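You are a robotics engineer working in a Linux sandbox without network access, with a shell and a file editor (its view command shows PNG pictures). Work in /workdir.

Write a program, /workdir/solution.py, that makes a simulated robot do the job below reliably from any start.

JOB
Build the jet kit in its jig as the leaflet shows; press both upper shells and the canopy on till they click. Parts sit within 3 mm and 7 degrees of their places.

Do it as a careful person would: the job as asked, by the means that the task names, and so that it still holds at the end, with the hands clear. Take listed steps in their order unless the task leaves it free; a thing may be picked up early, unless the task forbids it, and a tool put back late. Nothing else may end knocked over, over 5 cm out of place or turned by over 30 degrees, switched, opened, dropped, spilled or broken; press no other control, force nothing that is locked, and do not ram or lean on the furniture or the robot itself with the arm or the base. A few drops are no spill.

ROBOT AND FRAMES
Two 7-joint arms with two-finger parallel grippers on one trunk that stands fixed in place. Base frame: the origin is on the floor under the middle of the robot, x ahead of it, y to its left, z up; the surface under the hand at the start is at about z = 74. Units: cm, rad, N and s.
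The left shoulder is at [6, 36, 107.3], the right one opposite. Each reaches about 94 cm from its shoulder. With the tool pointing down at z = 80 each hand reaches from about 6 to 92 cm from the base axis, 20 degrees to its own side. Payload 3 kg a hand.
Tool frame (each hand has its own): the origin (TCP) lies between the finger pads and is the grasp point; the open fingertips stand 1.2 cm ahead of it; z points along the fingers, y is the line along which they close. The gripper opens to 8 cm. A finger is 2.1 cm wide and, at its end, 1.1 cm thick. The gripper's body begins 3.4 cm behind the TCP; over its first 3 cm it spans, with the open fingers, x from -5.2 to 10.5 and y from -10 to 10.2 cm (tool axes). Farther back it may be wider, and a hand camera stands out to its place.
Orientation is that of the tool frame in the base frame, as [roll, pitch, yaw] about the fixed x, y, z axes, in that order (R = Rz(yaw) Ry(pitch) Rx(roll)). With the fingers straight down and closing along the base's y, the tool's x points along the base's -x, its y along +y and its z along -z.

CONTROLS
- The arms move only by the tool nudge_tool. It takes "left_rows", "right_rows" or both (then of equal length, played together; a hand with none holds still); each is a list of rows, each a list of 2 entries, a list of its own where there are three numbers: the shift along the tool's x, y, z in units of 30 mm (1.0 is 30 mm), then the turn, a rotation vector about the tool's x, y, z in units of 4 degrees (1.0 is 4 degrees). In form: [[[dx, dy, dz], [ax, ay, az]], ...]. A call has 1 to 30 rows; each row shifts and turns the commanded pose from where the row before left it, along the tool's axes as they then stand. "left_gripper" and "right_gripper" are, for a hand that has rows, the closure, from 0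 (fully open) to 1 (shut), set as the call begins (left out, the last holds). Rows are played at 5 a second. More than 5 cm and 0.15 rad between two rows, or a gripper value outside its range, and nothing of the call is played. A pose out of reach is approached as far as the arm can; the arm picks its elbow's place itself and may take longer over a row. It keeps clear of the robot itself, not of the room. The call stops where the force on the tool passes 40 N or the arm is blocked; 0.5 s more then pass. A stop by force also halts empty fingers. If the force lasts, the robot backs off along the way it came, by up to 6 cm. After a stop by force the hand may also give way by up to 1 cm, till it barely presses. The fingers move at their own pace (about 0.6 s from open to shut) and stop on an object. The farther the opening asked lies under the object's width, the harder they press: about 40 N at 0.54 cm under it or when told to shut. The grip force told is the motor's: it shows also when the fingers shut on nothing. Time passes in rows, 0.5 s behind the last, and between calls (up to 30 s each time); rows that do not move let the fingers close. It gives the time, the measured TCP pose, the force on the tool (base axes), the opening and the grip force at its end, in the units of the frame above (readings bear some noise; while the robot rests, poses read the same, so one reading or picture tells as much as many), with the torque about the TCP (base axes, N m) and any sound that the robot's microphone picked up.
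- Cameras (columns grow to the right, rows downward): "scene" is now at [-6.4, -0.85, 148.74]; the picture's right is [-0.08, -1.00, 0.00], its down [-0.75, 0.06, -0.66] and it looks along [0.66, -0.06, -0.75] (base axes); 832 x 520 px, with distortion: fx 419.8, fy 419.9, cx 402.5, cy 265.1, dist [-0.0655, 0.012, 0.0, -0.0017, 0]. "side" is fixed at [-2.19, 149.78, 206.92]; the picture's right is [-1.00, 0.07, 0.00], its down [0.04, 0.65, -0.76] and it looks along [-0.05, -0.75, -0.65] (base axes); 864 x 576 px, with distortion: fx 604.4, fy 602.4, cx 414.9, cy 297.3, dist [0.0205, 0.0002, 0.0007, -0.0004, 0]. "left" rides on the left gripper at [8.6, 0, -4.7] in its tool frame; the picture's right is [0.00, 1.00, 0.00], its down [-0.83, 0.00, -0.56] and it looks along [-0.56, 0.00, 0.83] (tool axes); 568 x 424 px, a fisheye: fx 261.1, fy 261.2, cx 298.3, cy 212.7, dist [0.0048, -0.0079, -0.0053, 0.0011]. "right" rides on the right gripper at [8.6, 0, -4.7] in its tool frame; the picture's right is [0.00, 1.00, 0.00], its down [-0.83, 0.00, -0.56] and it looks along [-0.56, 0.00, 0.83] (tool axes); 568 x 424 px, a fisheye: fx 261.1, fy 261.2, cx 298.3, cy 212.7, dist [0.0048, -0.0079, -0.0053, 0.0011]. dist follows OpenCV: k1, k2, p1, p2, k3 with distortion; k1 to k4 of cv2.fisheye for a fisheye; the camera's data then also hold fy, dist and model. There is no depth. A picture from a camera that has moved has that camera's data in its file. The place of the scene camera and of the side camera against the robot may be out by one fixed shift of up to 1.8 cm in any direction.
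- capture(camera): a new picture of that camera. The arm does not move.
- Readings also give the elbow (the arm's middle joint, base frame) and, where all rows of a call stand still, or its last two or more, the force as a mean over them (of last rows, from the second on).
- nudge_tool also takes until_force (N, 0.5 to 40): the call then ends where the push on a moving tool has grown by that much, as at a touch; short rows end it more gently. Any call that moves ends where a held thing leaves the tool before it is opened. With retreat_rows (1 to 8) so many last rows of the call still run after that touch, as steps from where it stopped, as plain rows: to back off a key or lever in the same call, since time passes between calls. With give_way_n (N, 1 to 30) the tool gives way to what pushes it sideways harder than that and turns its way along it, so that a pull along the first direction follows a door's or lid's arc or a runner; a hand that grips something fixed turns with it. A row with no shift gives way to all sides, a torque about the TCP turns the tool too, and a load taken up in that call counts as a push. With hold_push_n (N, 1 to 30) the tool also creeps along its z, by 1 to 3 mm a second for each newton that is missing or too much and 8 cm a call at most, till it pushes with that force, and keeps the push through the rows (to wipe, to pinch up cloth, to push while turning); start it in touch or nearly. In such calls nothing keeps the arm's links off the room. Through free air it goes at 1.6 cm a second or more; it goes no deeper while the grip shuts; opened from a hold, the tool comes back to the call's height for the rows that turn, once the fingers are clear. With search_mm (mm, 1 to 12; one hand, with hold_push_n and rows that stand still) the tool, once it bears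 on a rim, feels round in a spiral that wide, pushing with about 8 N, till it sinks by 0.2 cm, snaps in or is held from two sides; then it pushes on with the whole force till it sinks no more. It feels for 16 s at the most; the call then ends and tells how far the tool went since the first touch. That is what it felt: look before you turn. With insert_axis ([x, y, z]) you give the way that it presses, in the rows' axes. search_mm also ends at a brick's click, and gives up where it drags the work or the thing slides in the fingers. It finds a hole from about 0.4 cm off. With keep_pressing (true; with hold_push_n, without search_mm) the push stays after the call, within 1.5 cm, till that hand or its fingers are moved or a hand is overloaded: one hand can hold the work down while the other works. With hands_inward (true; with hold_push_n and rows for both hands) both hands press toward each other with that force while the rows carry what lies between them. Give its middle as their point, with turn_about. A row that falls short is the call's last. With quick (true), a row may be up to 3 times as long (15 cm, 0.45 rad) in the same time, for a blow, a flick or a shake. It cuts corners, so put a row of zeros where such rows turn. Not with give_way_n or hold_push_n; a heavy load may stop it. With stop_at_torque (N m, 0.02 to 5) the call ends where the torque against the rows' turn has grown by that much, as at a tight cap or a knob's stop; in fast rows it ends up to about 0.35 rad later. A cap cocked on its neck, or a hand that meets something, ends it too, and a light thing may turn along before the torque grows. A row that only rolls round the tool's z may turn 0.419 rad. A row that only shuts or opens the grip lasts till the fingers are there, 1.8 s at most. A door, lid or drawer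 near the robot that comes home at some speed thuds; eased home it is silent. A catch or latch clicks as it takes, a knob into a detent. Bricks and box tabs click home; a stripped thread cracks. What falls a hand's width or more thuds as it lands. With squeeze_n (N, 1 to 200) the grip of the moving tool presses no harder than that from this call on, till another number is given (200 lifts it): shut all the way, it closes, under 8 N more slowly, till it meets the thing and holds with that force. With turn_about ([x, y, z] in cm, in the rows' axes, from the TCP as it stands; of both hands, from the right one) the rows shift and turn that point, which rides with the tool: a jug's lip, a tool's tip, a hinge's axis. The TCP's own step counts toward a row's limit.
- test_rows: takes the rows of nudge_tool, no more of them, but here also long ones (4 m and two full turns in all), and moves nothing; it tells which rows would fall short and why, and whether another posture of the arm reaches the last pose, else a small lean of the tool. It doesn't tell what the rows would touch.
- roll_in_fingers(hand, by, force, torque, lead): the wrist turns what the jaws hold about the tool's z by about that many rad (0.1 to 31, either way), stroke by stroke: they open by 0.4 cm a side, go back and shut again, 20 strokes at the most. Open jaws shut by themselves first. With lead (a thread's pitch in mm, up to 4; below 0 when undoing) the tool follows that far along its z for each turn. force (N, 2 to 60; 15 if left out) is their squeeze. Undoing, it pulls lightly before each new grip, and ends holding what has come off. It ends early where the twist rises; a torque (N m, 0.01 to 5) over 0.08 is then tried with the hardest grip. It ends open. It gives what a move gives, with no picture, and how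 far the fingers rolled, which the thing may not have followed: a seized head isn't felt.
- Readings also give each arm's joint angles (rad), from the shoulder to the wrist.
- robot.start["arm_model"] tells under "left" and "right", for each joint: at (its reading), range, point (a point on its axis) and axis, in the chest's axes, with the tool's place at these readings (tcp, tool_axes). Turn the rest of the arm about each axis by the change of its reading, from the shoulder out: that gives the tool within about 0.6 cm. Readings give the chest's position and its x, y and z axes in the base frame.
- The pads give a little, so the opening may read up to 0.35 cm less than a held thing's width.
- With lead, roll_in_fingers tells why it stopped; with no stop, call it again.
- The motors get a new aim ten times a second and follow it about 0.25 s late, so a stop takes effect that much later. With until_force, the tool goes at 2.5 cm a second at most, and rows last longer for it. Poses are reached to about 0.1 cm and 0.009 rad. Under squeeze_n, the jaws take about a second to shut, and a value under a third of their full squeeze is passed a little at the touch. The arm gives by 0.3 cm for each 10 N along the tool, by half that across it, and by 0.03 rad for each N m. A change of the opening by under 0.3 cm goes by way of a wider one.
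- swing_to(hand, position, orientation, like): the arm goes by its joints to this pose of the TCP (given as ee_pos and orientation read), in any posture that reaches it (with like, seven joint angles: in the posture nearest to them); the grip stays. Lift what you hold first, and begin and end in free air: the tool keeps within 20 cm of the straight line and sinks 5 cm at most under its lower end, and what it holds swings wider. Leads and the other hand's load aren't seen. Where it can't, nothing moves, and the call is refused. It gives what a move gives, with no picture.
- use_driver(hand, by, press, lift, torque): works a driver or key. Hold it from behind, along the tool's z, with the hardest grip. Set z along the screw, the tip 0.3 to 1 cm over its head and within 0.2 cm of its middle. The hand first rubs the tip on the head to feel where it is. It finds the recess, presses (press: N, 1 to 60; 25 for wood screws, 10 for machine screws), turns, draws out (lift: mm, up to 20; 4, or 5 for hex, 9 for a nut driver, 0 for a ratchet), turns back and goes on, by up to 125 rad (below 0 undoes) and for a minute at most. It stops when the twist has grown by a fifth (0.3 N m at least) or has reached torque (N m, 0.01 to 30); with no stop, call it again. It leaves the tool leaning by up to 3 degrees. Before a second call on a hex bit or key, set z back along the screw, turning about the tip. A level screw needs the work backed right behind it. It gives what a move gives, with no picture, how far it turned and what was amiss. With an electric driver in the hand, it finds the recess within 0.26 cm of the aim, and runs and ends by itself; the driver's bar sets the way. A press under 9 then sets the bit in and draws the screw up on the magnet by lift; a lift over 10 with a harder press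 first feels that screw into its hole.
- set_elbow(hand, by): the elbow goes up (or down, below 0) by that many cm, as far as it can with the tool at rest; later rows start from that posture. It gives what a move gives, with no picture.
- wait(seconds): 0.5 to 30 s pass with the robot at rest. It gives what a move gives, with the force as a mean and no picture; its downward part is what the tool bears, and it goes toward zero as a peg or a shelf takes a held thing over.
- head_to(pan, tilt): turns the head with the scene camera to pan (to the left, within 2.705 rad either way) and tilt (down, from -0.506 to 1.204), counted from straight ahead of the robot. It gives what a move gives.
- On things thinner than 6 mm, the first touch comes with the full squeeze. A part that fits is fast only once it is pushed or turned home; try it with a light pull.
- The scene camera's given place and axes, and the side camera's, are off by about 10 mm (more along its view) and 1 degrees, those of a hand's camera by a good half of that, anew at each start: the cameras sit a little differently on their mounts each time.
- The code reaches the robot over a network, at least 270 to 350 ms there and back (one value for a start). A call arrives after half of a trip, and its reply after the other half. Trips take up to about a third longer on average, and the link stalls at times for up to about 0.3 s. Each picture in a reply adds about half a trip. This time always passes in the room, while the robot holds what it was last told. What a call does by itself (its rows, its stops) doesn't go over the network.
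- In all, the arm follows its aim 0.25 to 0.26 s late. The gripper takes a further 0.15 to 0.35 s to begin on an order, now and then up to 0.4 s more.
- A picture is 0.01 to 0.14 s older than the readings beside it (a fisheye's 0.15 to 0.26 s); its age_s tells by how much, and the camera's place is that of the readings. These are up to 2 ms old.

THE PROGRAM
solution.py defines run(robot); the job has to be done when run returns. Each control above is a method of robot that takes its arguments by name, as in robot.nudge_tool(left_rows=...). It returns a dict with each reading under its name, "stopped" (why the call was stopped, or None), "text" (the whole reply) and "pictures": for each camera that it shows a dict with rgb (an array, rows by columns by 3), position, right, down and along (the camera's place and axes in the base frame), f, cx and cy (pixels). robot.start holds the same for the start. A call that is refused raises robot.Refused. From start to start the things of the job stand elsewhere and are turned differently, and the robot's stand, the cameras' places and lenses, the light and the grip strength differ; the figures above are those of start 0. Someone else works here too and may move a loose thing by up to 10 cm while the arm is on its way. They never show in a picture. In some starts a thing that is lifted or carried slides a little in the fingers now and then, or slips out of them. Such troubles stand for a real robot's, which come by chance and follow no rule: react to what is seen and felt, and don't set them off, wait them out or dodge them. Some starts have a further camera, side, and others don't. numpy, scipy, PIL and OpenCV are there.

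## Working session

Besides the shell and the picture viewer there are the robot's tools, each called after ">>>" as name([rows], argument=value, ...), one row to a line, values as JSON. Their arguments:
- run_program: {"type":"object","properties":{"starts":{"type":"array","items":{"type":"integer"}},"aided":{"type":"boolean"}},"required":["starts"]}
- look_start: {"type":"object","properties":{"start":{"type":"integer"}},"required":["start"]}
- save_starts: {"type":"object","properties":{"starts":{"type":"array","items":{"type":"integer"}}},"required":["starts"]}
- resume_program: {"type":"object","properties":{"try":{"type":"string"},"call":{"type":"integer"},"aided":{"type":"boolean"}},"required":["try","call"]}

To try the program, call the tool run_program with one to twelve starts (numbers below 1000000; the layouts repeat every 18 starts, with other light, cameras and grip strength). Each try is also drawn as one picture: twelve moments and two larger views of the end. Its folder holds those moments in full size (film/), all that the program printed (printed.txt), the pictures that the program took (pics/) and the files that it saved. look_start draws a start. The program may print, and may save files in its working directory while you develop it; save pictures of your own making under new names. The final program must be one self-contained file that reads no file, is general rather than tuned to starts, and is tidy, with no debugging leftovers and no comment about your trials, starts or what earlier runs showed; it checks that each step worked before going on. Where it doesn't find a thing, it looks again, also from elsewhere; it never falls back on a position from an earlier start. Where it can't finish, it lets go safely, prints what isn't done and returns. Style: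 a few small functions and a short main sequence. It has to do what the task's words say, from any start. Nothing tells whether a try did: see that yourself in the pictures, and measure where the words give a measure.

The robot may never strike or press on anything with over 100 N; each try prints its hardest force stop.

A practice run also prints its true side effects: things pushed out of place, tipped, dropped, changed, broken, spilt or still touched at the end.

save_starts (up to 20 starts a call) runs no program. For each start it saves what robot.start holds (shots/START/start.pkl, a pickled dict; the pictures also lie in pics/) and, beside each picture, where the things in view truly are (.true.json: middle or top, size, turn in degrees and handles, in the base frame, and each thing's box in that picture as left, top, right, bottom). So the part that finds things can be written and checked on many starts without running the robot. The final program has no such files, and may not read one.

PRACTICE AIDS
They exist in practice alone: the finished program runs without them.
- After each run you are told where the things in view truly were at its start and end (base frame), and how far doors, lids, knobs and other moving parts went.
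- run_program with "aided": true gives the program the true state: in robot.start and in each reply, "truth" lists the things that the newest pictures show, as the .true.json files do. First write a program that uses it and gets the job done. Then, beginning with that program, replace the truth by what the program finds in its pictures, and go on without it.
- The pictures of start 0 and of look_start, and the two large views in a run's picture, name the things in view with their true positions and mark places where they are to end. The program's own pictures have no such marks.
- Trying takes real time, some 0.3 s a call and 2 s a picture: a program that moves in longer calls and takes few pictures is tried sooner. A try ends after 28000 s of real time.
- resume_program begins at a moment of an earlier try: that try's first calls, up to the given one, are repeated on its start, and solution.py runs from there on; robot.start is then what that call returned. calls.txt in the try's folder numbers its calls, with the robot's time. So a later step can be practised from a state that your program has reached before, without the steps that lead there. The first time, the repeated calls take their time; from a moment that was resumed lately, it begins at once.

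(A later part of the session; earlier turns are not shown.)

```bash
cd /workdir; cat src/a_base.py src/b_shapes.py src/c_pic.py src/d_arm.py
```

```text
"""Build the swing-wing trainer kit in its jig.

The hand cameras are calibrated on the grid of the cutting mat. Each part is found by matching its
shape to pictures, gripped where the hand has room both at the part and at its place, measured again
in the fingers, eased in by touch, and looked at afterwards. Lengths are in cm, angles in degrees.
A part's frame has x aft, y to starboard and z up; the jet's and the mat's have z = 0 on the mat.
"""
import itertools
import re
from dataclasses import dataclass
from functools import cache, cached_property

import cv2
import numpy as np
from numpy.linalg import inv, norm
from scipy.spatial import ConvexHull, KDTree
from scipy.spatial.transform import Rotation

cv2.setNumThreads(1)


class Trouble(Exception):
    """A step did not work out."""


# ---------------------------------------------------------------- poses

@cache
def turn(x=0, y=0, z=0):
    return Rotation.from_euler("xyz", (x, y, z), degrees=True).as_matrix()


def pose(at=(0, 0, 0), axes=np.eye(3)):
    result = np.eye(4)
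    result[:3, :3], result[:3, 3] = axes, at
    return result


def twist(step):
    """The pose for a shift and a rotation vector (rad)."""
    return pose(step[:3], Rotation.from_rotvec(step[3:]).as_matrix())


def difference(start, end):
    """The shift and rotation vector that lead from one pose to another, in the axes of the first."""
    step = inv(start) @ end
    return np.r_[step[:3, 3], Rotation.from_matrix(step[:3, :3]).as_rotvec()]


def shifted(frame, by):
    return pose(frame[:3, 3] + by, frame[:3, :3])


def between(start, end, count):
    step = difference(start, end)
    return [start @ twist(step * share) for share in np.linspace(0, 1, count + 1)[1:]]


def moved(frame, points):
    return np.asarray(points) @ frame[:3, :3].T + frame[:3, 3]


def unit(vectors):
    return vectors / (norm(vectors, axis=-1, keepdims=True) + 1e-12)


def dot(a, b):
    return np.einsum("...i,...i", a, b)


def lattice(*axes):
    return np.stack(np.meshgrid(*axes, indexing="ij"), -1).astype(float)


UP = np.array([0.0, 0.0, 1.0])
FINGERS_DOWN = turn(y=180)


# ---------------------------------------------------------------- shapes

def loft(rings, paint, capped=True):
    """A body through rings of points, as corners and painted faces; paint may differ from ring to ring."""
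    rings = np.array(rings, float)
    count, size = rings.shape[:2]
    paints = [paint] * count if isinstance(paint, str) else paint
    faces = [([i * size + j, i * size + (j + 1) % size, (i + 1) * size + (j + 1) % size, (i + 1) * size + j], paints[i])
             for i in range(count - 1) for j in range(size)]
    if capped:
        faces += [(list(range(size)), paints[0]), (list(range((count - 1) * size, count * size)), paints[-1])]
    return rings.reshape(-1, 3), faces


def oblong(x, y, length, width, z):
    return [(x + a * length / 2, y + b * width / 2, z) for a, b in ((-1, -1), (1, -1), (1, 1), (-1, 1))]


def block(x, y, length, width, bottom, top, paint):
    return loft([oblong(x, y, length, width, z) for z in (bottom, top)], paint)


def pocket(x, y, outer, inner, bottom, top, paint, floor=None):
    return loft([oblong(x, y, *outer, bottom), oblong(x, y, *outer, top), oblong(x, y, *inner, top),
                 oblong(x, y, *inner, floor or bottom)], paint, capped=False)


def plate(outline, half_width, paint):
    return loft([[(x, y, z) for x, z in outline] for y in (-half_width, half_width)], paint)


def turned(profile, paint, y=0, z=0):
    angles = np.arange(20) * np.pi / 10
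    return loft([np.c_[np.full(20, x), y + r * np.cos(angles), z + r * np.sin(angles)] for x, r in profile], paint)


def arch(x, half_width, height, roundness, base=0, sweep=(0, 180), count=13):
    angles = np.radians(np.linspace(*sweep, count))
    return [(x, half_width * np.sign(c) * abs(c) ** roundness, base + height * abs(s) ** roundness)
            for c, s in zip(np.cos(angles), np.sin(angles))]


def aerofoil(lead, trail, half_thickness):
    return [(lead + u * (trail - lead), v * half_thickness)
            for u, v in ((0, 0), (.27, 1), (.65, 1), (1, 0), (.65, -1), (.27, -1))]


def mirrored(bodies):
    return [(corners * (1, -1, 1), faces) for corners, faces in bodies]


def both_sides(*bodies):
    return list(bodies) + mirrored(bodies)


def hidden(points, eye, triangles):
    """Which points have a triangle between them and the eye."""
    a, b, c = (triangles - eye).astype(np.float32).transpose(1, 0, 2)
    rays, normal = (points - eye).astype(np.float32), np.cross(b - a, c - a)
    depth = dot(normal, a)
    covered = rays @ (normal * np.sign(depth)[:, None]).T * .996 > np.abs(depth)
    for start, end in ((a, b), (b, c), (c, a)):
        covered &= rays @ (np.cross(start, end - start) * np.sign(depth)[:, None]).T > 0
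    return covered.any(1)


class Shape:
    """Bodies as triangles, as points along their edges and as painted points on their skin."""

    def __init__(self, bodies, spacing=.2):
        polygons = [(corners[face], paint) for corners, faces in bodies for face, paint in faces]
        self.triangles = np.array([(p[0], p[i], p[i + 1]) for p, _ in polygons for i in range(1, len(p) - 1)])
        self.corners = np.vstack([corners for corners, _ in bodies])
        self.sample_skin([paint for p, paint in polygons for _ in p[2:]], 1.5 * spacing)
        self.sample_edges(bodies, spacing)
        self.centre = self.skin.mean(0)
        self.radius = norm(self.corners - self.centre, axis=1).max()
        self.cloud = np.vstack([self.skin, self.edges[::2]])

    def sample_skin(self, paints, spacing):
        a, b, c = self.triangles.transpose(1, 0, 2)
        normals = np.cross(b - a, c - a)
        area = np.cumsum(norm(normals, axis=1)) / 2
        which = np.searchsorted(area, np.arange(spacing ** 2 / 2, area[-1], spacing ** 2))
        shares = np.outer(np.arange(len(which)), (.7549, .5698)) % 1
        shares = np.where(shares.sum(1, keepdims=True) > 1, 1 - shares, shares)
        self.skin = a[which] + shares[:, :1] * (b - a)[which] + shares[:, 1:] * (c - a)[which]
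        self.normals, self.paints = unit(normals[which]), np.array([PAINTS.index(paint) for paint in paints])[which]

    def sample_edges(self, bodies, spacing):
        rows = []
        for corners, faces in bodies:
            beside = {}
            for face, paint in faces:
                for ends in zip(face, face[1:] + face[:1]):
                    beside.setdefault(tuple(sorted(ends)), []).append((corners[face].mean(0), paint))
            for (i, j), sides in beside.items():
                length, along = norm(corners[j] - corners[i]), unit(corners[j] - corners[i])
                flanks = np.array([sides[0][0], sides[-1][0]]) - corners[i]
                flanks = unit(flanks - np.outer(flanks @ along, along))
                sharp = flanks[0] @ flanks[1] > -.8 or sides[0][1] != sides[-1][1]
                count = max(1, round(length / spacing)) * (length > .06)
                rows += [(*(corners[i] + along * length * (k + .5) / count), *along, *flanks.ravel(), length / count, sharp)
                         for k in range(count)]
        self.edges, self.along, self.flank, self.other_flank, rest = np.split(np.array(rows), [3, 6, 9, 12], 1)
        self.lengths, self.sharp = rest[:, 0], rest[:, 1] > 0

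    def outline(self, eye):
        """Which edge points lie on a contour as seen from the eye."""
        across = np.cross(self.edges - eye, self.along)
        return dot(across, self.flank) * dot(across, self.other_flank) > 0

    def in_sight(self, points, where, picture, others):
        """Which of its points a picture shows; others are triangles of things that may be in the way."""
        seen = picture.shows(picture.project(moved(where, points))) if len(points) else np.zeros(0, bool)
        eye, others = moved(inv(where), picture.eye), moved(inv(where), others)
        seen[seen] = ~hidden(points[seen], eye, np.concatenate([self.triangles, others]))
        return seen

    def visible_edges(self, where, picture, others):
        """Edge points in sight, about three pixels apart, with their directions and how surely each shows."""
        eye = moved(inv(where), picture.eye)
        contour, offsets = self.outline(eye), self.edges - eye
        angles = self.lengths * norm(np.cross(self.along, unit(offsets)), axis=1) / norm(offsets, axis=1)
        chosen = np.flatnonzero(np.diff(np.cumsum(angles * picture.focal[0] * (contour | self.sharp)) // 3, prepend=0))
        chosen = chosen[self.in_sight(self.edges[chosen], where, picture, others)]
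        return self.edges[chosen], self.along[chosen], np.where(contour[chosen], 1, .6)


# Log brightness, log red/green and log blue/green under a standard light, and how much each of them varies.
TONES = {"mat": (4.31, -.40, -.12, .3, .08, .04), "table": (5.05, .05, -.11, .18, .02, .025),
         "grey": (5.1, -.045, 0, .35, .035, .03), "white": (5.2, .01, -.06, .25, .03, .03),
         "cream": (5.34, .03, -.14, .22, .03, .04), "black": (3.7, -.02, -.05, .5, .09, .09),
         "olive": (4.3, -.15, -.45, .55, .07, .16), "orange": (4.6, .52, -.55, .4, .17, .22),
         "steel": (4.85, 0, -.08, .6, .07, .06), "brass": (4.3, .31, -.56, .45, .09, .15),
         "iron": (4.1, .06, -.07, .45, .08, .09), "glass": (4.75, -.11, .01, .25, .05, .03),
         "wood": (4.7, .2, -.4, .4, .08, .12), "khaki": (4.19, -.03, -.27, .42, .05, .09),
         "yellow": (4.83, .12, -.54, .3, .07, .15), "rust": (4, .63, -.85, .6, .13, .24)}
PAINTS = list(TONES)
DECK = 2.6


def hull_bodies():
    def deck(*stations):
        return loft([[(x, -w, DECK - .55), (x, w, DECK - .55), (x, w, DECK + .02), (x, -w, DECK + .02)]
                     for x, w in stations], "white")

    def seat(x, y, length, width, height):
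        return pocket(x, y, (length + .3, width + .3), (length, width), DECK + .02, DECK + .02 + height, "white")

    def bulkhead(ends, half_width, height, roundness):
        return loft([arch(x, half_width, height, roundness, DECK) + [(x, -half_width, 2.05), (x, half_width, 2.05)]
                     for x in ends], "grey")

    return [deck((-10.07, 1.73), (-8, 1.95), (-4.1, 1.95)), deck((-4.21, 4.31), (15, 4.31), (18.59, 3.85)),
            seat(-8.59, 0, 1.8, 1.95, .36), seat(-4.01, 0, 6.15, 2.78, .35), seat(5.39, 0, 2.93, 2.93, .45),
            seat(16.65, 0, 2.55, 2.55, .3), bulkhead((-10.41, -10.05), 1.72, 2.4, .6), bulkhead((18.59, 19), 3.71, 2.64, .4),
            turned([(-12.02, .55), (-11.82, .7), (-10.45, .7)], "white", 0, 3.4),
            *both_sides(seat(-1.91, 3.09, 3.75, 1.66, .27), seat(11, 1.7, 6.75, 2.15, .68),
                        turned([(20.5, .45), (20.3, .6), (19, .6)], "white", 1.7, 3.87))]


def fixture_bodies():
    """The jig and the rests, in the mat's frame."""
    jig = both_sides(block(-6.55, 2.25, 1.7, .55, 0, 2.4, "wood"), block(-4.7, 3.4, .8, 1.45, 0, 2.4, "wood"),
                     *(block(x, 4.67, 1.7, .6, 0, 2.4, "wood") for x in (-.55, 12.45)))
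    rails = [block(x, y + side * offset, length, width, 0, height, "wood")
             for x, y, length, offset, width, height in
             ((11.2, -11, 5.2, 1.15, .25, .5), (21, -11, 5.2, 1.15, .25, .5), (28.6, -12.47, 1.6, 1.28, .25, .5),
              (34.4, -12.47, 1.6, 1.28, .25, .5), (41.4, -8.15, 4, .4, .4, .9), (41.4, -12.95, 4, .4, .4, .9),
              (-16.6, -13.03, 1.6, 1.75, .3, .8)) for side in (-1, 1)]
    bars = [block(x, y, 6.4, .8, 0, 1.3, "black") for x, y in ((30.3, 6), (30.3, 11.8), (40.3, 7.6), (40.3, 1.7))]
    return jig + rails + bars + [block(19.45, 0, .85, 3.2, 0, 2.4, "wood")]


def tub_bodies():
    return [block(0, 0, 5.91, 2.5, 0, .18, "olive")] + [
        body for x in (-1.4, 1.4) for body in (pocket(x, 0, (2.68, 2.58), (1.71, 1.63), .18, 1.57, "olive", .35),
                                               block(x - 1.05, 0, .31, 1.94, 1.57, 2.14, "iron"),
                                               *both_sides(block(x + .1, 1.08, 1.2, .25, 1.57, 1.6, "iron")))]


def seat_bodies():
    return [plate([(.12, 1.3), (.12, 2.52), (.67, 2.52), (.67, 0), (-.67, 0), (-.67, 1.3)], .68, "black"),
            plate([(-.65, 1.3), (.12, 1.3), (.12, 2.46), (0, 2.46), (0, 1.41), (-.65, 1.41)], .53, "khaki"),
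            block(.34, 0, .64, .89, 2.52, 3.02, "black"), block(-.05, 0, .14, .63, 2.88, 3.02, "yellow")]


def intake_bodies():
    return [plate([(-1.79, 0), (1.79, 0), (1.79, 2.33), (-2.67, 2.17), (-1.79, .4)], .735, "grey"),
            *both_sides(block(-1.41, .74, .3, .02, .74, 2.18, "orange"))]


def spar_bodies():
    bar = [[(x * width / 2, y, z) for x, z in ((-1, .76), (1, .76), (1, 1.17), (-1, 1.17))]
           for y, width in ((1.4, 2.23), (7.8, 2.23), (8.2, 1.7))]
    return [block(0, 0, 2.8, 2.8, 0, 2.35, "cream"), *both_sides(loft(bar, "cream"))]


def tailplane_bodies():
    def blade(stations, paint):
        return loft([[(lead, y, .7 - t), (trail, y, .7 - t), (trail, y, .7 + t), (lead, y, .7 + t)]
                     for y, lead, trail, t in stations], paint)
    return [block(0, 0, 2.39, 2.39, 0, 1.82, "grey"),
            *both_sides(blade([(1.2, -1.4, 1.41, .15), (4.43, -1.4, 1.41, .15)], "grey"),
                        blade([(4.43, -1.4, 1.93, .14), (8.58, 1.8, 3.88, .08), (9.5, 2.5, 4.31, .07)], ["grey", "orange"]))]


def front_shell_bodies():
    nose = ((-5.2, 1.8, 2.36), (-3.8, 1.85, 2.49), (-2.51, 1.92, 2.63))
    cheek = [arch(x, w, h, .53, 0, (0, 78), 7) + [(x, .8, h - .4), (x, w - .55, h - .5), (x, w - .55, 0)] for x, w, h in nose]
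    wall = [[(x, y, z) for y, z in ((1.93, 0), (1.92, 1), (1.88, 1.8), (1.77, 2.33), (1.37, 2.33), (1.37, 0))]
            for x in (-2.51, 4.19)]
    panel = [[(x, -.8, h - .4), (x, -.8, h - .03), (x, 0, h), (x, .8, h - .03), (x, .8, h - .4)] for x, _, h in nose[::2]]
    return [loft(panel, "iron"), loft([arch(4.19, 1.93, 2.65, .53, count=17), arch(5.14, 1.93, 2.8, .53, count=17)], "grey"),
            *both_sides(loft(cheek, "grey"), loft(wall, "grey"), block(.9, 1.91, 5, .06, .83, 1.1, "orange"))]


def rear_shell_bodies():
    def half_width(x):
        return np.interp(x, (14.6, 18.15), (4.29, 3.85))

    def roof(x, height):
        inner = half_width(x) - 1
        rise = np.degrees(np.arcsin((1.5 / height) ** (1 / .37)))
        return arch(x, half_width(x), height, .37, 0, (rise, 180 - rise), 11) + [
            (x, -inner, 1.5), (x, -inner, 2.4), (x, inner, 2.4), (x, inner, 1.5)]

    skirts = [loft([[(x, half_width(x) - d, z) for d, z in ((0, low), (.05, 1.5), (1, 1.5), (1, low))] for x in ends], "grey")
              for *ends, low in ((0, 3.87, 0), (3.87, 6.15, 1.3), (6.15, 14.8, 0), (14.8, 18.15, .9))]
    spine = [arch(x, w, h, .54, 2.6, count=11)
             for x, w, h in ((0, 1.2, 1.54), (3, 1.2, 1.52), (6, 1.15, 1.3), (9.5, 1, 1.05), (13.6, .55, .36))]
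    return [loft([roof(0, 2.8), roof(14.6, 2.77), roof(18.15, 2.65)], "grey"), loft(spine, "grey"),
            *both_sides(*skirts, pocket(15.28, 2.62, (3.72, .85), (3.35, .47), 2.4, 3.61, "grey", 2.8))]
< truncated lines 313-463 >
...one[3:]) ** 2).sum(1) / 5) ** -4 / tone[3:].prod()
                               for tone in np.float32(list(TONES.values()))])
    rivals = np.column_stack([density[:, 2:].max(1)] * 2 + [density[:, :2].max(1)] * (len(PAINTS) - 2))
    return np.uint8(255 * density / (density + rivals / 3 + 8))


def within(corners, points, margin=0.0):
    return ((points[..., :2] > corners[0] + margin) & (points[..., :2] < corners[1] - margin)).all(-1)


def lighting(picture, mat):
    """What to add to a picture's log colours so that mat and table look as they do under a standard light."""
    eye, span = moved(inv(mat), picture.eye), np.arange(-25, 25, .7)
    spots = lattice(eye[0] + span, eye[1] + span)
    view, shown = picture.plan_view(mat, eye[0] + span, eye[1] + span, -.3)
    on_mat = shown & within(MAT_CORNERS, spots, 1) & is_mat(view)
    on_table = shown & within(TABLE_CORNERS, spots, 1) & ~within(MAT_CORNERS, spots, -1) & (spots[..., 1] < 19)
    ratios = np.vstack([(57, 88, 78) / (view[on_mat] + 2), (170, 160, 144) / (view[on_table] + 2)])
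    return np.median(np.log(ratios), axis=0) if len(ratios) > 20 else np.zeros(3)


def box_corners(boxes):
    """The corners of boxes that are given by their lowest and highest ones."""
    return boxes[:, list(itertools.product((0, 1), repeat=3)), (0, 1, 2)]


def finger_boxes(closed, opened):
    """All that the fingers sweep between two openings, as boxes in the tool's frame."""
    one = FINGER + np.array([(0, closed / 2, 0), (0, opened / 2, 0)])
    return np.concatenate([one, np.sort(one * (1, -1, 1), axis=1)])


def is_mat(rgb):
    red, green, blue = np.moveaxis(rgb.astype(np.float32), -1, 0)
    return (green > 1.2 * red + 3) & (green > .9 * blue) & (blue > 1.05 * red)


def mat_outline(pictures, guess, cell):
    """The frame of the mat, from the green in a plan view about a guessed frame."""
    xs, ys = np.arange(-75, 85, cell), np.arange(-55, 55, cell)
    green, seen = np.zeros((2, len(xs), len(ys)), np.float32)
    for picture in pictures:
        view, shown = picture.plan_view(guess, xs, ys)
        green += is_mat(cv2.blur(view, (3, 3))) & shown
        seen += shown
    mask = cv2.morphologyEx((green > .5 * seen).astype(np.uint8), cv2.MORPH_OPEN, np.ones((3, 3)))
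    mask = cv2.morphologyEx(mask, cv2.MORPH_CLOSE, np.ones((int(3 / cell) | 1,) * 2))
    outlines = cv2.findContours(mask, cv2.RETR_EXTERNAL, cv2.CHAIN_APPROX_NONE)[0]
    if not outlines:
        return None
    corners = cv2.boxPoints(cv2.minAreaRect(max(outlines, key=cv2.contourArea)))[:, ::-1] * cell + (xs[0], ys[0])
    short, long = sorted(np.diff(corners[:3], axis=0), key=norm)
    if np.abs(np.array([norm(long), norm(short)]) / np.ptp(MAT_CORNERS, axis=0) - 1).max() > .15:
        return None
    middle = pose((*corners.mean(0), 0), turn(z=np.degrees(np.arctan(long[1] / long[0]))))
    return guess @ middle @ pose((*-MAT_CORNERS.mean(0), 0))


def grid_marks(picture, mat, per_cm=16):
    """Rays (in the camera's axes) to points on the mat's grid lines, and the mat axis that each line crosses."""
    eye = moved(inv(mat), picture.eye)
    span = np.arange(-.8, .8, 1 / per_cm / eye[2]) * eye[2]
    view, shown = picture.plan_view(mat, eye[0] + span, eye[1] + span, GRID_HEIGHT)
    green, level = (is_mat(cv2.blur(view, (9, 9))) & shown).astype(np.uint8), np.log(view.mean(2) + 10)
    points, crossed = [], []
    for axis, (plain, image) in enumerate([(green.T, level.T), (green, level)]):
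        plain = cv2.erode(plain, np.ones((21, 9), np.uint8), borderValue=0)[::per_cm] > 0
        image = cv2.blur(image, (1, 17))[::per_cm]
        ridge = cv2.GaussianBlur(image, (9, 1), 1) - cv2.GaussianBlur(image, (21, 1), 3)
        row, column = np.nonzero(plain & (ridge > .012) & (ridge == cv2.dilate(ridge, np.ones((1, 25)))))
        before, at, after = (ridge[row, column + k] for k in (-1, 0, 1))
        across, along = span[column] + (before - after) / (before - 2 * at + after) / 2 / per_cm, span[row * per_cm]
        points.append(np.c_[(along, across) if axis else (across, along)] + eye[:2])
        crossed += [axis] * len(row)
    points = np.c_[np.vstack(points), np.full(len(crossed), GRID_HEIGHT)]
    return unit(moved(inv(picture.camera) @ mat, points)), np.array(crossed, int)


def grid_equations(pictures, marks, mat):
    """For all marks: where they fall across their lines, and how that varies with the mount and the mat."""
    rows = []
    for picture, (rays, axis) in zip(pictures, marks):
        camera, each = inv(mat) @ picture.camera, np.arange(len(axis))
        rays = rays @ camera[:3, :3].T
        reach = rays * ((GRID_HEIGHT - camera[2, 3]) / rays[:, 2])[:, None]
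        hits, across = camera[:3, 3] + reach, np.eye(3)[axis]
        slope = across - np.outer(rays[each, axis] / rays[:, 2], UP)
        pixel = norm(reach, axis=1) * norm(slope, axis=1) / picture.focal[0]
        rows.append(np.c_[axis, hits[each, axis], pixel, slope @ camera[:3, :3], np.cross(reach, slope) @ camera[:3, :3],
                          -across[:, :2], -np.cross(hits, across)[:, 2]])
    rows = np.vstack(rows)
    return rows[:, 0].astype(int), rows[:, 1], rows[:, 2], rows[:, 3:]


def grid_step(axis, place, pixel, slope, spread):
    """The change that brings the marks onto their nearest lines, and how many pixels they now miss them by."""
    miss = ((place / GRID_PITCH[axis] + .5) % 1 - .5) * GRID_PITCH[axis] / pixel
    weight = (1 + (miss / spread) ** 2) ** -.5
    return -np.linalg.lstsq(slope * (weight / pixel)[:, None], miss * weight, rcond=None)[0], np.median(np.abs(miss))


def calibrate(arm, pictures, mat):
    """Correct a hand camera's mount till the grid lines in all its pictures agree; gives the grid's frame."""
    marks = [grid_marks(picture, mat) for picture in pictures]
    axis, place, _, slope = (column[::5] for column in grid_equations(pictures, marks, mat))
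    if len(axis) < 100:
        raise Trouble("the mat's grid cannot be seen")
    shifts = lattice(np.arange(-2, 2.1, .25), np.arange(-2, 2.1, .25), np.arange(-3, 3.1, .3)).reshape(-1, 3)
    phases = np.array([[np.exp(2j * np.pi / GRID_PITCH[k] * (place + slope[:, :3] @ shift)[axis == k]).mean()
                        for k in (0, 1)] for shift in shifts])
    best = np.abs(phases).sum(1).argmax()
    arm.mount = arm.mount @ pose(shifts[best])
    grid = mat @ pose((*np.angle(phases[best]) / 2 / np.pi * GRID_PITCH, 0))
    for count, spread in enumerate([5, 4, 3, 2, 1.5, 1, .7, .5, .5, .5, .5]):
        if count == 7:
            marks = [grid_marks(picture, grid) for picture in pictures]
        step, miss = grid_step(*grid_equations(pictures, marks, grid), spread)
        arm.mount, grid = arm.mount @ twist(step[:6]), grid @ twist([*step[6:8], 0, 0, 0, step[8]])
    if miss > .6:
        raise Trouble(f"the {arm.side} camera does not agree with the mat's grid")
    return grid


# ---------------------------------------------------------------- arms

STILL = [[0, 0, 0], [0, 0, 0]]
FULL_OPENING = 8.0
PALM = np.array([((-2.1, -10.2, -11), (2.1, 10.2, -3.4)), ((-5.3, -1.6, -11), (0, 1.6, -4.4)),
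                 ((0, -1.5, -8.5), (11, 1.5, -4.8)), ((-4.4, -4.4, -24), (4.4, 4.4, -9))])


class Arm:
    """One arm with its gripper and its hand camera."""

    def __init__(self, robot, side, sounds):
        self.robot, self.side, self.sounds = robot, side, sounds
        self.model = {key: np.array(value, float) for key, value in robot.start["arm_model"][side].items()}
        self.chest = pose(robot.start["chest position"], np.transpose(robot.start["chest axes"]))
        self.shoulder = moved(self.chest, self.model["point"][0])
        self.parking = pose(self.shoulder + (36, 0, 30), turn(y=150))
        self.load = self.held = self.imprint = self.plan = None
        self.mishaps = []
        self.read(robot.start)
        self.aim = self.tool
        self.given_mount = inv(self.tool) @ given_camera(robot.start["pictures"][side])
        self.mount = self.given_mount

    def read(self, reply):
        def value(name):
            return np.array(reply[f"{self.side}_{name}"], float)
        self.tool = pose(value("ee_pos"), turn(*np.degrees(value("orientation"))))
        self.joints, self.gap, self.force = value("joint angles"), float(value("finger_gap")), value("force")
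        self.stopped, self.fell_short = reply["stopped"], "out of reach" in reply["text"]
        self.listen(reply)

    def listen(self, reply):
        """Note the snap of a latch that takes and the pop of one that lets go."""
        for line in reply["text"].splitlines():
            self.sounds += re.findall("snap|pop", line) if line.startswith("heard") else []

    def chain(self, joints):
        """Tool poses, joint points and joint axes for rows of joint angles."""
        frames, points, axes = np.tile(self.chest, (len(joints), 1, 1)), [], []
        for axis, point, angle in zip(unit(self.model["axis"]), self.model["point"], (joints - self.model["at"]).T):
            points.append(frames[:, :3] @ np.r_[point, 1])
            axes.append(frames[:, :3, :3] @ axis)
            step = np.tile(np.eye(4), (len(joints), 1, 1))
            step[:, :3, :3] = Rotation.from_rotvec(angle[:, None] * axis).as_matrix()
            step[:, :3, 3] = point - step[:, :3, :3] @ point
            frames = frames @ step
        return frames @ pose(self.model["tcp"], self.model["tool_axes"].T), np.stack(points, 1), np.stack(axes, 1)

    def postures(self, tools):
        """Elbow-up joint angles for tool poses, and how strained each is (infinite if out of reach)."""
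        tools = np.array(tools)
        low, high = self.model["range"].T + [[.15], [-.15]]
        low[3] = .7
        out = tools[:, :3, 3] - 21 * tools[:, :3, 2] - self.shoulder
        joints = np.tile([0, .4, 0, 1.7, 0, 1, (low[6] + high[6]) / 2], (len(tools), 1))
        joints[:, 0] = np.arctan2(out[:, 1], out[:, 0]) * self.model["axis"][0, 2]
        now, _, axes = self.chain(joints)
        joints[:, 6] += dot(axes[:, 6], Rotation.from_matrix(tools[:, :3, :3] @ now[:, :3, :3].mT).as_rotvec())
        for damping in np.geomspace(100, .01, 14):
            upright = np.diag([0, 0, .02, 0, .002, 0, 0]) * (damping > .05)
            joints = np.clip(joints, low, high)
            now, points, axes = self.chain(joints)
            error = np.c_[tools[:, :3, 3] - now[:, :3, 3],
                          30 * Rotation.from_matrix(tools[:, :3, :3] @ now[:, :3, :3].mT).as_rotvec()]
            slope = np.concatenate([np.cross(axes, now[:, None, :3, 3] - points), 30 * axes], 2)
            step = np.linalg.solve(slope @ slope.mT + upright + damping * np.eye(7),
                                   slope @ error[..., None] - (joints @ upright)[..., None])[..., 0]
            joints = joints + np.clip(step, -.4, .4)
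        room = np.minimum(joints - low, high - joints)
        strain = (np.clip(1 - room / .4, 0, None) ** 2).sum(1) + .3 * joints[:, 2] ** 2
        for tool in self.mishaps:
            strain += 1.5 * ((norm((tools - tool)[:, :3, 3], axis=1) < 7) & (norm((tools - tool)[:, :3, :3], axis=(1, 2)) < .6))
        return joints, np.where((norm(error, axis=1) < .05) & (room.min(1) > -.01) & self.off_robot(tools), strain, np.inf)

    def off_robot(self, tools):
        """For which tool poses the hand keeps off the robot's platform and the columns under its shoulders."""
        frames, shoulder = inv(self.chest) @ tools, self.model["point"][0]
        x, y, z = np.moveaxis(frames[:, :3, :3] @ box_corners(PALM).reshape(-1, 3).T + frames[:, :3, 3:], 1, 0)
        return ~((x < 22) & (z < -30) | (np.hypot(x - shoulder[0], np.abs(y) - abs(shoulder[1])) < 14) & (z < 12)).any(1)

    def play(self, rows, opening=None, **options):
        if opening is not None:
            options[f"{self.side}_gripper"] = float(np.clip(1 - opening / FULL_OPENING, 0, 1))
        self.read(self.robot.nudge_tool(**{f"{self.side}_rows": rows}, **options))

    def follow(self, path, rest=1, **options):
        """Take the tool through these poses, a row each; False if it was stopped or fell short on the way."""
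        path = path or [self.aim]
        steps = [difference(a, b) for a, b in zip([self.aim] + path, path)]
        rows = [[(step[:3] / 3).tolist(), (np.degrees(step[3:]) / 4).tolist()] for step in steps] + [STILL] * rest
        for first in range(0, len(rows), 30):
            self.play(rows[first:first + 30], **options)
            if self.stopped or self.fell_short:
                self.aim = self.tool
                return False
        self.aim = path[-1]
        return True

    def glide(self, target, stride=4.0, **options):
        step = difference(self.aim, target)
        count = int(max(norm(step[:3]) / stride, norm(step[3:]) / .13)) + 1
        return self.follow(between(self.aim, target, count), **options)

    def home_in(self, target, radius=0.0):
        """Take the tool to a pose close by, and work off what the joints fall short."""
        self.glide(target, stride=1.5)
        for _ in range(4):
            error = difference(self.tool, target)
            if self.stopped or norm(error[:3]) + radius * norm(error[3:]) < .05 + .004 * radius or norm(error[:3]) > .7:
                break
            self.follow([self.aim @ twist(error)])
        if self.stopped or norm(difference(self.tool, target)[:3]) > .4:
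            raise Trouble(f"the {self.side} hand cannot get to its place")

    def feel(self, shift, force, stride=.15):
        """Move by a shift till something resists with that force; True if something did."""
        self.glide(shifted(self.aim, shift), stride, rest=0, until_force=force)
        return bool(self.stopped)

    def lean(self, way, force, shifts, **options):
        """Keep pressing along a way while the tool goes through some shifts in its own axes."""
        self.follow([self.aim @ pose(shift) for shift in shifts], rest=0, hold_push_n=force,
                    insert_axis=(way @ self.tool[:3, :3]).tolist(), **options)
        self.aim = self.tool

    def set_fingers(self, opening, **options):
        self.play([STILL] * 3, opening, **options)

    def swing(self, target):
        """Go by the joints to a pose in free air."""
        (joints,), _ = self.postures([target])
        try:
            self.read(self.robot.swing_to(hand=self.side, position=target[:3, 3].tolist(), like=joints.tolist(),
                                          orientation=Rotation.from_matrix(target[:3, :3]).as_euler("xyz").tolist()))
        except self.robot.Refused:
            return False
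        arrived = not self.stopped and norm((target - self.tool)[:3, 3]) < .7
        self.aim = target if arrived else self.tool
        return arrived

    def picture(self):
        reply = self.robot.capture(camera=self.side)
        self.listen(reply)
        return Picture(reply["pictures"][self.side], self)
```

```bash
cd /workdir; sed -n 228,290p src/b_shapes.py; sed -n 1,95p src/c_pic.py; cat src/e_fit.py
```

```text
        return arch(x, half_width(x), height, .37, 0, (rise, 180 - rise), 11) + [
            (x, -inner, 1.5), (x, -inner, 2.4), (x, inner, 2.4), (x, inner, 1.5)]

    skirts = [loft([[(x, half_width(x) - d, z) for d, z in ((0, low), (.05, 1.5), (1, 1.5), (1, low))] for x in ends], "grey")
              for *ends, low in ((0, 3.87, 0), (3.87, 6.15, 1.3), (6.15, 14.8, 0), (14.8, 18.15, .9))]
    spine = [arch(x, w, h, .54, 2.6, count=11)
             for x, w, h in ((0, 1.2, 1.54), (3, 1.2, 1.52), (6, 1.15, 1.3), (9.5, 1, 1.05), (13.6, .55, .36))]
    return [loft([roof(0, 2.8), roof(14.6, 2.77), roof(18.15, 2.65)], "grey"), loft(spine, "grey"),
            *both_sides(*skirts, pocket(15.28, 2.62, (3.72, .85), (3.35, .47), 2.4, 3.61, "grey", 2.8))]


def canopy_bodies():
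    stations = ((-3.28, .7), (-3.15, .8), (-2.12, 1.66), (-1.99, 1.7), (0, 1.82), (.13, 1.82), (2.2, 1.75), (3.17, 1.42), (3.3, 1.39))
    paints = ["iron", "glass", "iron", "glass", "iron", "glass", "glass", "iron"]
    return [loft([arch(x, 1.57, height, .57) for x, height in stations], paints)]


def fin_bodies():
    blade = [[(x, y, z) for x, y in aerofoil(lead, trail, t)] for lead, trail, t, z in ((-2.59, 2.63, .2, .93), (1.55, 3.82, .12, 5.82))]
    return [loft(blade, "rust"), block(0, 0, 3.1, .34, 0, .93, "rust"),
            plate([(-.53, 2.23), (1.49, 2.23), (1.75, 2.97), (.05, 2.97)], .21, "wood")]


def wing_bodies():
    stations = ((0, -3.54, 3.9, .41), (4, -1.64, 4.71, .4), (10.41, 2.1, 5.75, .16), (11.42, 2.68, 5.91, .14))
    return [loft([[(x, y, z) for x, z in aerofoil(lead, trail, t)] for y, lead, trail, t in stations], ["grey", "grey", "orange"])]


def engine_bodies():
    profile = [(-3.32, .82), (-3.07, 1), (-1.2, 1), (-1.15, .9), (-.45, .9), (.2, 1), (3.04, 1), (3.32, .85)]
    return [turned(profile, ["steel"] * 3 + ["brass"] * 4)]


def nozzle_bodies():
    return [turned([(1.5, .66), (0, .66), (0, 1.12), (1.08, 1.15), (2.59, .9), (2.59, .85), (1.6, .7)], "iron")]


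def nose_bodies():
    return [turned([(-1.5, .75), (0, .75), (0, 1.7), (-1.1, 1.64), (-2.2, 1.46), (-3.3, 1.11), (-4.4, .64), (-5.1, .24),
                    (-5.4, .04)], "black")]


SHAPES = {
    "hull": Shape(hull_bodies(), .3), "fixtures": Shape(fixture_bodies(), .3),
    "ballast": Shape([block(0, 0, 1.54, 1.73, 0, 1.51, "steel")], .12), "tub": Shape(tub_bodies()),
    "seat": Shape(seat_bodies(), .12), "intake": Shape(intake_bodies(), .15), "engine": Shape(engine_bodies()),
    "tailplane": Shape(tailplane_bodies(), .25), "spar": Shape(spar_bodies(), .25),
    "front shell": Shape(front_shell_bodies(), .25), "rear shell": Shape(rear_shell_bodies(), .35),
    "fin": Shape(fin_bodies()), "canopy": Shape(canopy_bodies()), "nozzle": Shape(nozzle_bodies(), .15),
    "nose cone": Shape(nose_bodies()),
    "starboard wing": Shape(wing_bodies(), .25), "port wing": Shape(mirrored(wing_bodies()), .25)}



ROUND = ("engine", "nozzle", "nose cone")


@cache
def symmetries(kind):
    """The turns that leave a part as it was, other than the roll of a round one."""
    flips = {"ballast": [(0, 0, 180), (180, 0, 0), (0, 180, 0)], "spar": [(0, 0, 180)]}.get(kind, [])
    middle = pose((0, 0, SHAPES[kind].corners[:, 2].max() / 2))
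    return [np.eye(4)] + [middle @ pose(axes=turn(*flip)) @ inv(middle) for flip in flips]


# ---------------------------------------------------------------- pictures

MAT_CORNERS = np.array([(-37.0, -17.0), (47.0, 17.0)])
MAT_THICKNESS = 1.0
TABLE_CORNERS = np.array([(-61.0, -20.8), (70.5, 40.0)])
GRID_CROSSING = np.array([1.0, .99])
GRID_PITCH = np.array([1.9905, 1.978])
GRID_HEIGHT = 0.045
FINGER = np.array([((-1.05, inner, back), (1.05, outer, front)) for front, back, inner, outer in
                   ((1.25, .3, 0, 1.12), (.3, -.6, 0, 1.4), (-.6, -1.4, .05, 1.9), (-1.4, -3.4, .7, 2.7))])
TONE_LOW, TONE_STEP, TONE_COUNT = np.array([2.5, -.8, -.95]), np.array([.1, .015, .015]), (36, 100, 94)


def given_camera(shot):
    axes = np.column_stack([shot["right"], shot["down"], shot["along"]])
    return pose(shot["position"], Rotation.from_matrix(axes).as_matrix())


class Picture:
    """A picture and the camera that took it; a hand camera sits where its arm's calibration says."""

    tone_rows = None

    def __init__(self, shot, arm=None):
        self.rgb, self.arm, self.given = shot["rgb"], arm, given_camera(shot)
        self.focal, self.centre = np.array([shot["f"], shot.get("fy", shot["f"])]), np.array([shot["cx"], shot["cy"]])
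        self.dist, self.fisheye = np.array(shot.get("dist", [0] * 5), float), shot.get("model") == "fisheye"
        if arm:
            self.tool, self.gap = self.given @ inv(arm.given_mount), arm.gap

    @property
    def camera(self):
        return self.tool @ self.arm.mount if self.arm else self.given

    @property
    def eye(self):
        return self.camera[:3, 3]

    def project(self, points):
        local, k = moved(inv(self.camera), points), self.dist
        across = np.hypot(local[..., 0], local[..., 1]) + 1e-9
        angle = np.arctan2(across, local[..., 2])
        if self.fisheye:
            radius = angle * np.polyval([k[3], k[2], k[1], k[0], 1], angle ** 2)
        else:
            radius = np.tan(np.minimum(angle, 1.0))
            radius = radius * np.polyval([k[4], k[1], k[0], 1], radius ** 2)
        return (self.centre + self.focal * local[..., :2] * (radius / across)[..., None]).astype(np.float32)

    def sample(self, image, pixels):
        flat = pixels.reshape(len(pixels), -1, 2).astype(np.float32)
        return cv2.remap(image, flat, None, cv2.INTER_LINEAR).reshape(pixels.shape[:-1] + image.shape[2:])

    def plan_view(self, frame, xs, ys, z=0.0):
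        """The picture as it lies on a level of a frame, indexed by x and y, and where it shows that level."""
        points = moved(frame, lattice(xs, ys, [z])[:, :, 0])
        pixels = self.project(points)
        return self.sample(self.rgb, pixels).astype(np.float32), self.shows(pixels)

    def shows(self, pixels):
        return self.sample(self.open_view, pixels) == 255

    @cached_property
    def open_view(self):
        """The pixels that show the room rather than the gripper or the rim of the lens."""
        mask = np.full(self.rgb.shape[:2], 255, np.uint8)
        if self.arm:
            mask[norm(lattice(*map(np.arange, mask.shape)) - self.centre[::-1], axis=-1) > self.focal[0]] = 0
            palm = self.project(moved(self.tool, [(2.2, y, -3.3) for y in np.linspace(-10, 10, 11)]))
            cv2.fillPoly(mask, [np.int32([(0, palm[0, 1]), *palm, (999, palm[-1, 1]), (999, 999), (0, 999)])], 0)
            for pixels in self.project(moved(self.tool, box_corners(finger_boxes(self.gap, self.gap)) * (.8, 1, 1))):
                cv2.fillConvexPoly(mask, cv2.convexHull(pixels.round().astype(np.int32)), 0)
        return cv2.erode(mask, np.ones((5, 5), np.uint8), borderValue=0)

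    @cached_property
    def plain(self):
        """The picture with the mat's thin grid lines taken out."""
        opened = cv2.morphologyEx(self.rgb, cv2.MORPH_OPEN, cv2.getStructuringElement(cv2.MORPH_ELLIPSE, (5, 5)))
        on_mat = cv2.erode(is_mat(opened).astype(np.uint8), np.ones((3, 3), np.uint8))
        return np.where(on_mat[..., None] > 0, opened, self.rgb)

    def tones(self, mat):
        """Each pixel's row in the table of tones, under the standard light."""
        if self.tone_rows is None:
            red, green, blue = np.moveaxis(np.log(cv2.blur(self.plain, (2, 2)) + np.float32(2)) + lighting(self, mat), -1, 0)
            steps = (np.dstack([(red + green + blue) / 3, red - green, blue - green]) - TONE_LOW) / TONE_STEP
            self.tone_rows = np.ravel_multi_index(steps.round().astype(int).T, TONE_COUNT, mode="clip").T.astype(np.int32)
        return self.tone_rows


@cache
def odds_table():
    """For each tone and paint, from 0 to 255: how much better that paint explains it than bare ground or chance."""


# ---------------------------------------------------------------- matching shapes to pictures

NOTHING = np.zeros((0, 3, 3))


def edges_beside(picture, points, along, reach):
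    """Across each edge point: pixels per cm of shift, and the offsets and strengths of the picture's edges."""
    pixels = picture.project(points[:, None] + np.vstack([np.zeros(3), .05 * np.eye(3)]))
    slope = (pixels[:, 1:] - pixels[:, :1]) / .05
    tangent = unit(np.einsum("ni,nij->nj", along, slope))
    normal, steps = tangent[:, ::-1] * (-1, 1), np.arange(-reach - 1, reach + 1.1, .5)
    line = pixels[:, :1] + normal[:, None] * steps[:, None]
    profile = sum(picture.sample(picture.plain, line + k * tangent[:, None]).astype(np.float32) for k in (-1, 0, 1)) / 3
    change = norm(profile[:, 2:] - profile[:, :-2], axis=2) / (profile.mean((1, 2))[:, None] + 25)
    before, at, after = change[:, :-2], change[:, 1:-1], change[:, 2:]
    peak = (at >= before) & (at > after)
    offsets = steps[2:-2] + peak * .25 * (before - after) / np.minimum(before - 2 * at + after, -1e-9)
    return dot(slope, normal[:, None]), offsets, peak * at ** 2 / (at ** 2 + .12 ** 2)


def refine(shape, guess, pictures, spread, axes=np.eye(3), reaches=(7, 4, 2), others=NOTHING):
    """Move a shape till its edges lie on those in the pictures; gives the pose and the share of edges found.

    spread says how far the guess may be out along (cm) and about (degrees) the given axes.
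    """
    where, total, support = guess, np.zeros(6), 0
    stiffness = np.diag(4 / np.r_[spread[:3], np.radians(spread[3:])] ** 2)
    for reach in reaches:
        pivot, parts = pose(moved(where, shape.centre), axes), []
        for picture in pictures:
            points, along, weight = shape.visible_edges(where, picture, others)
            if len(points):
                points = moved(where, points)
                slope, offsets, strength = edges_beside(picture, points, along @ where[:3, :3].T, reach)
                parts.append((np.c_[slope @ axes, np.cross(points - pivot[:3, 3], slope) @ axes], offsets, strength, weight))
        if not parts:
            return guess, 0
        slope, offsets, strength, weight = map(np.concatenate, zip(*parts))
        step = np.zeros(6)
        for blur in np.geomspace(.45 * reach, .7, 8):
            pull = strength * np.exp(-.5 * ((offsets - (slope @ step)[:, None]) / blur) ** 2)
            found = pull.sum(1)
            weighted = slope.T * weight / (found + .15)
            step = np.linalg.solve(weighted * found @ slope + stiffness, weighted @ dot(pull, offsets) - stiffness @ total)
        where, total = pivot @ twist(step) @ inv(pivot) @ where, total + step
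        support = np.average(np.minimum(found, 1), weights=weight)
    return where, support


class Imprint:
    """The edges of a held part just as one picture shows them; it serves as the part's shape in later pictures."""

    def __init__(self, shape, where, picture):
        self.seen, self.support = refine(shape, where, [picture], (.08, .04, .04, 1, 1, 1), picture.tool[:3, :3], (4, 2))
        points, along, _ = shape.visible_edges(self.seen, picture, NOTHING)
        points, along = moved(self.seen, points), along @ self.seen[:3, :3].T
        slope, offsets, strength = edges_beside(picture, points, along, 2)
        best = np.arange(len(points)), (strength * np.exp(-offsets ** 2 / 12)).argmax(1)
        points, plain = points + slope * (offsets[best] / dot(slope, slope))[:, None], strength[best] > .25
        self.centre, self.edges, self.along = shape.centre, moved(inv(where), points[plain]), along[plain] @ where[:3, :3]

    def visible_edges(self, *_):
        return self.edges, self.along, np.ones(len(self.edges))
```

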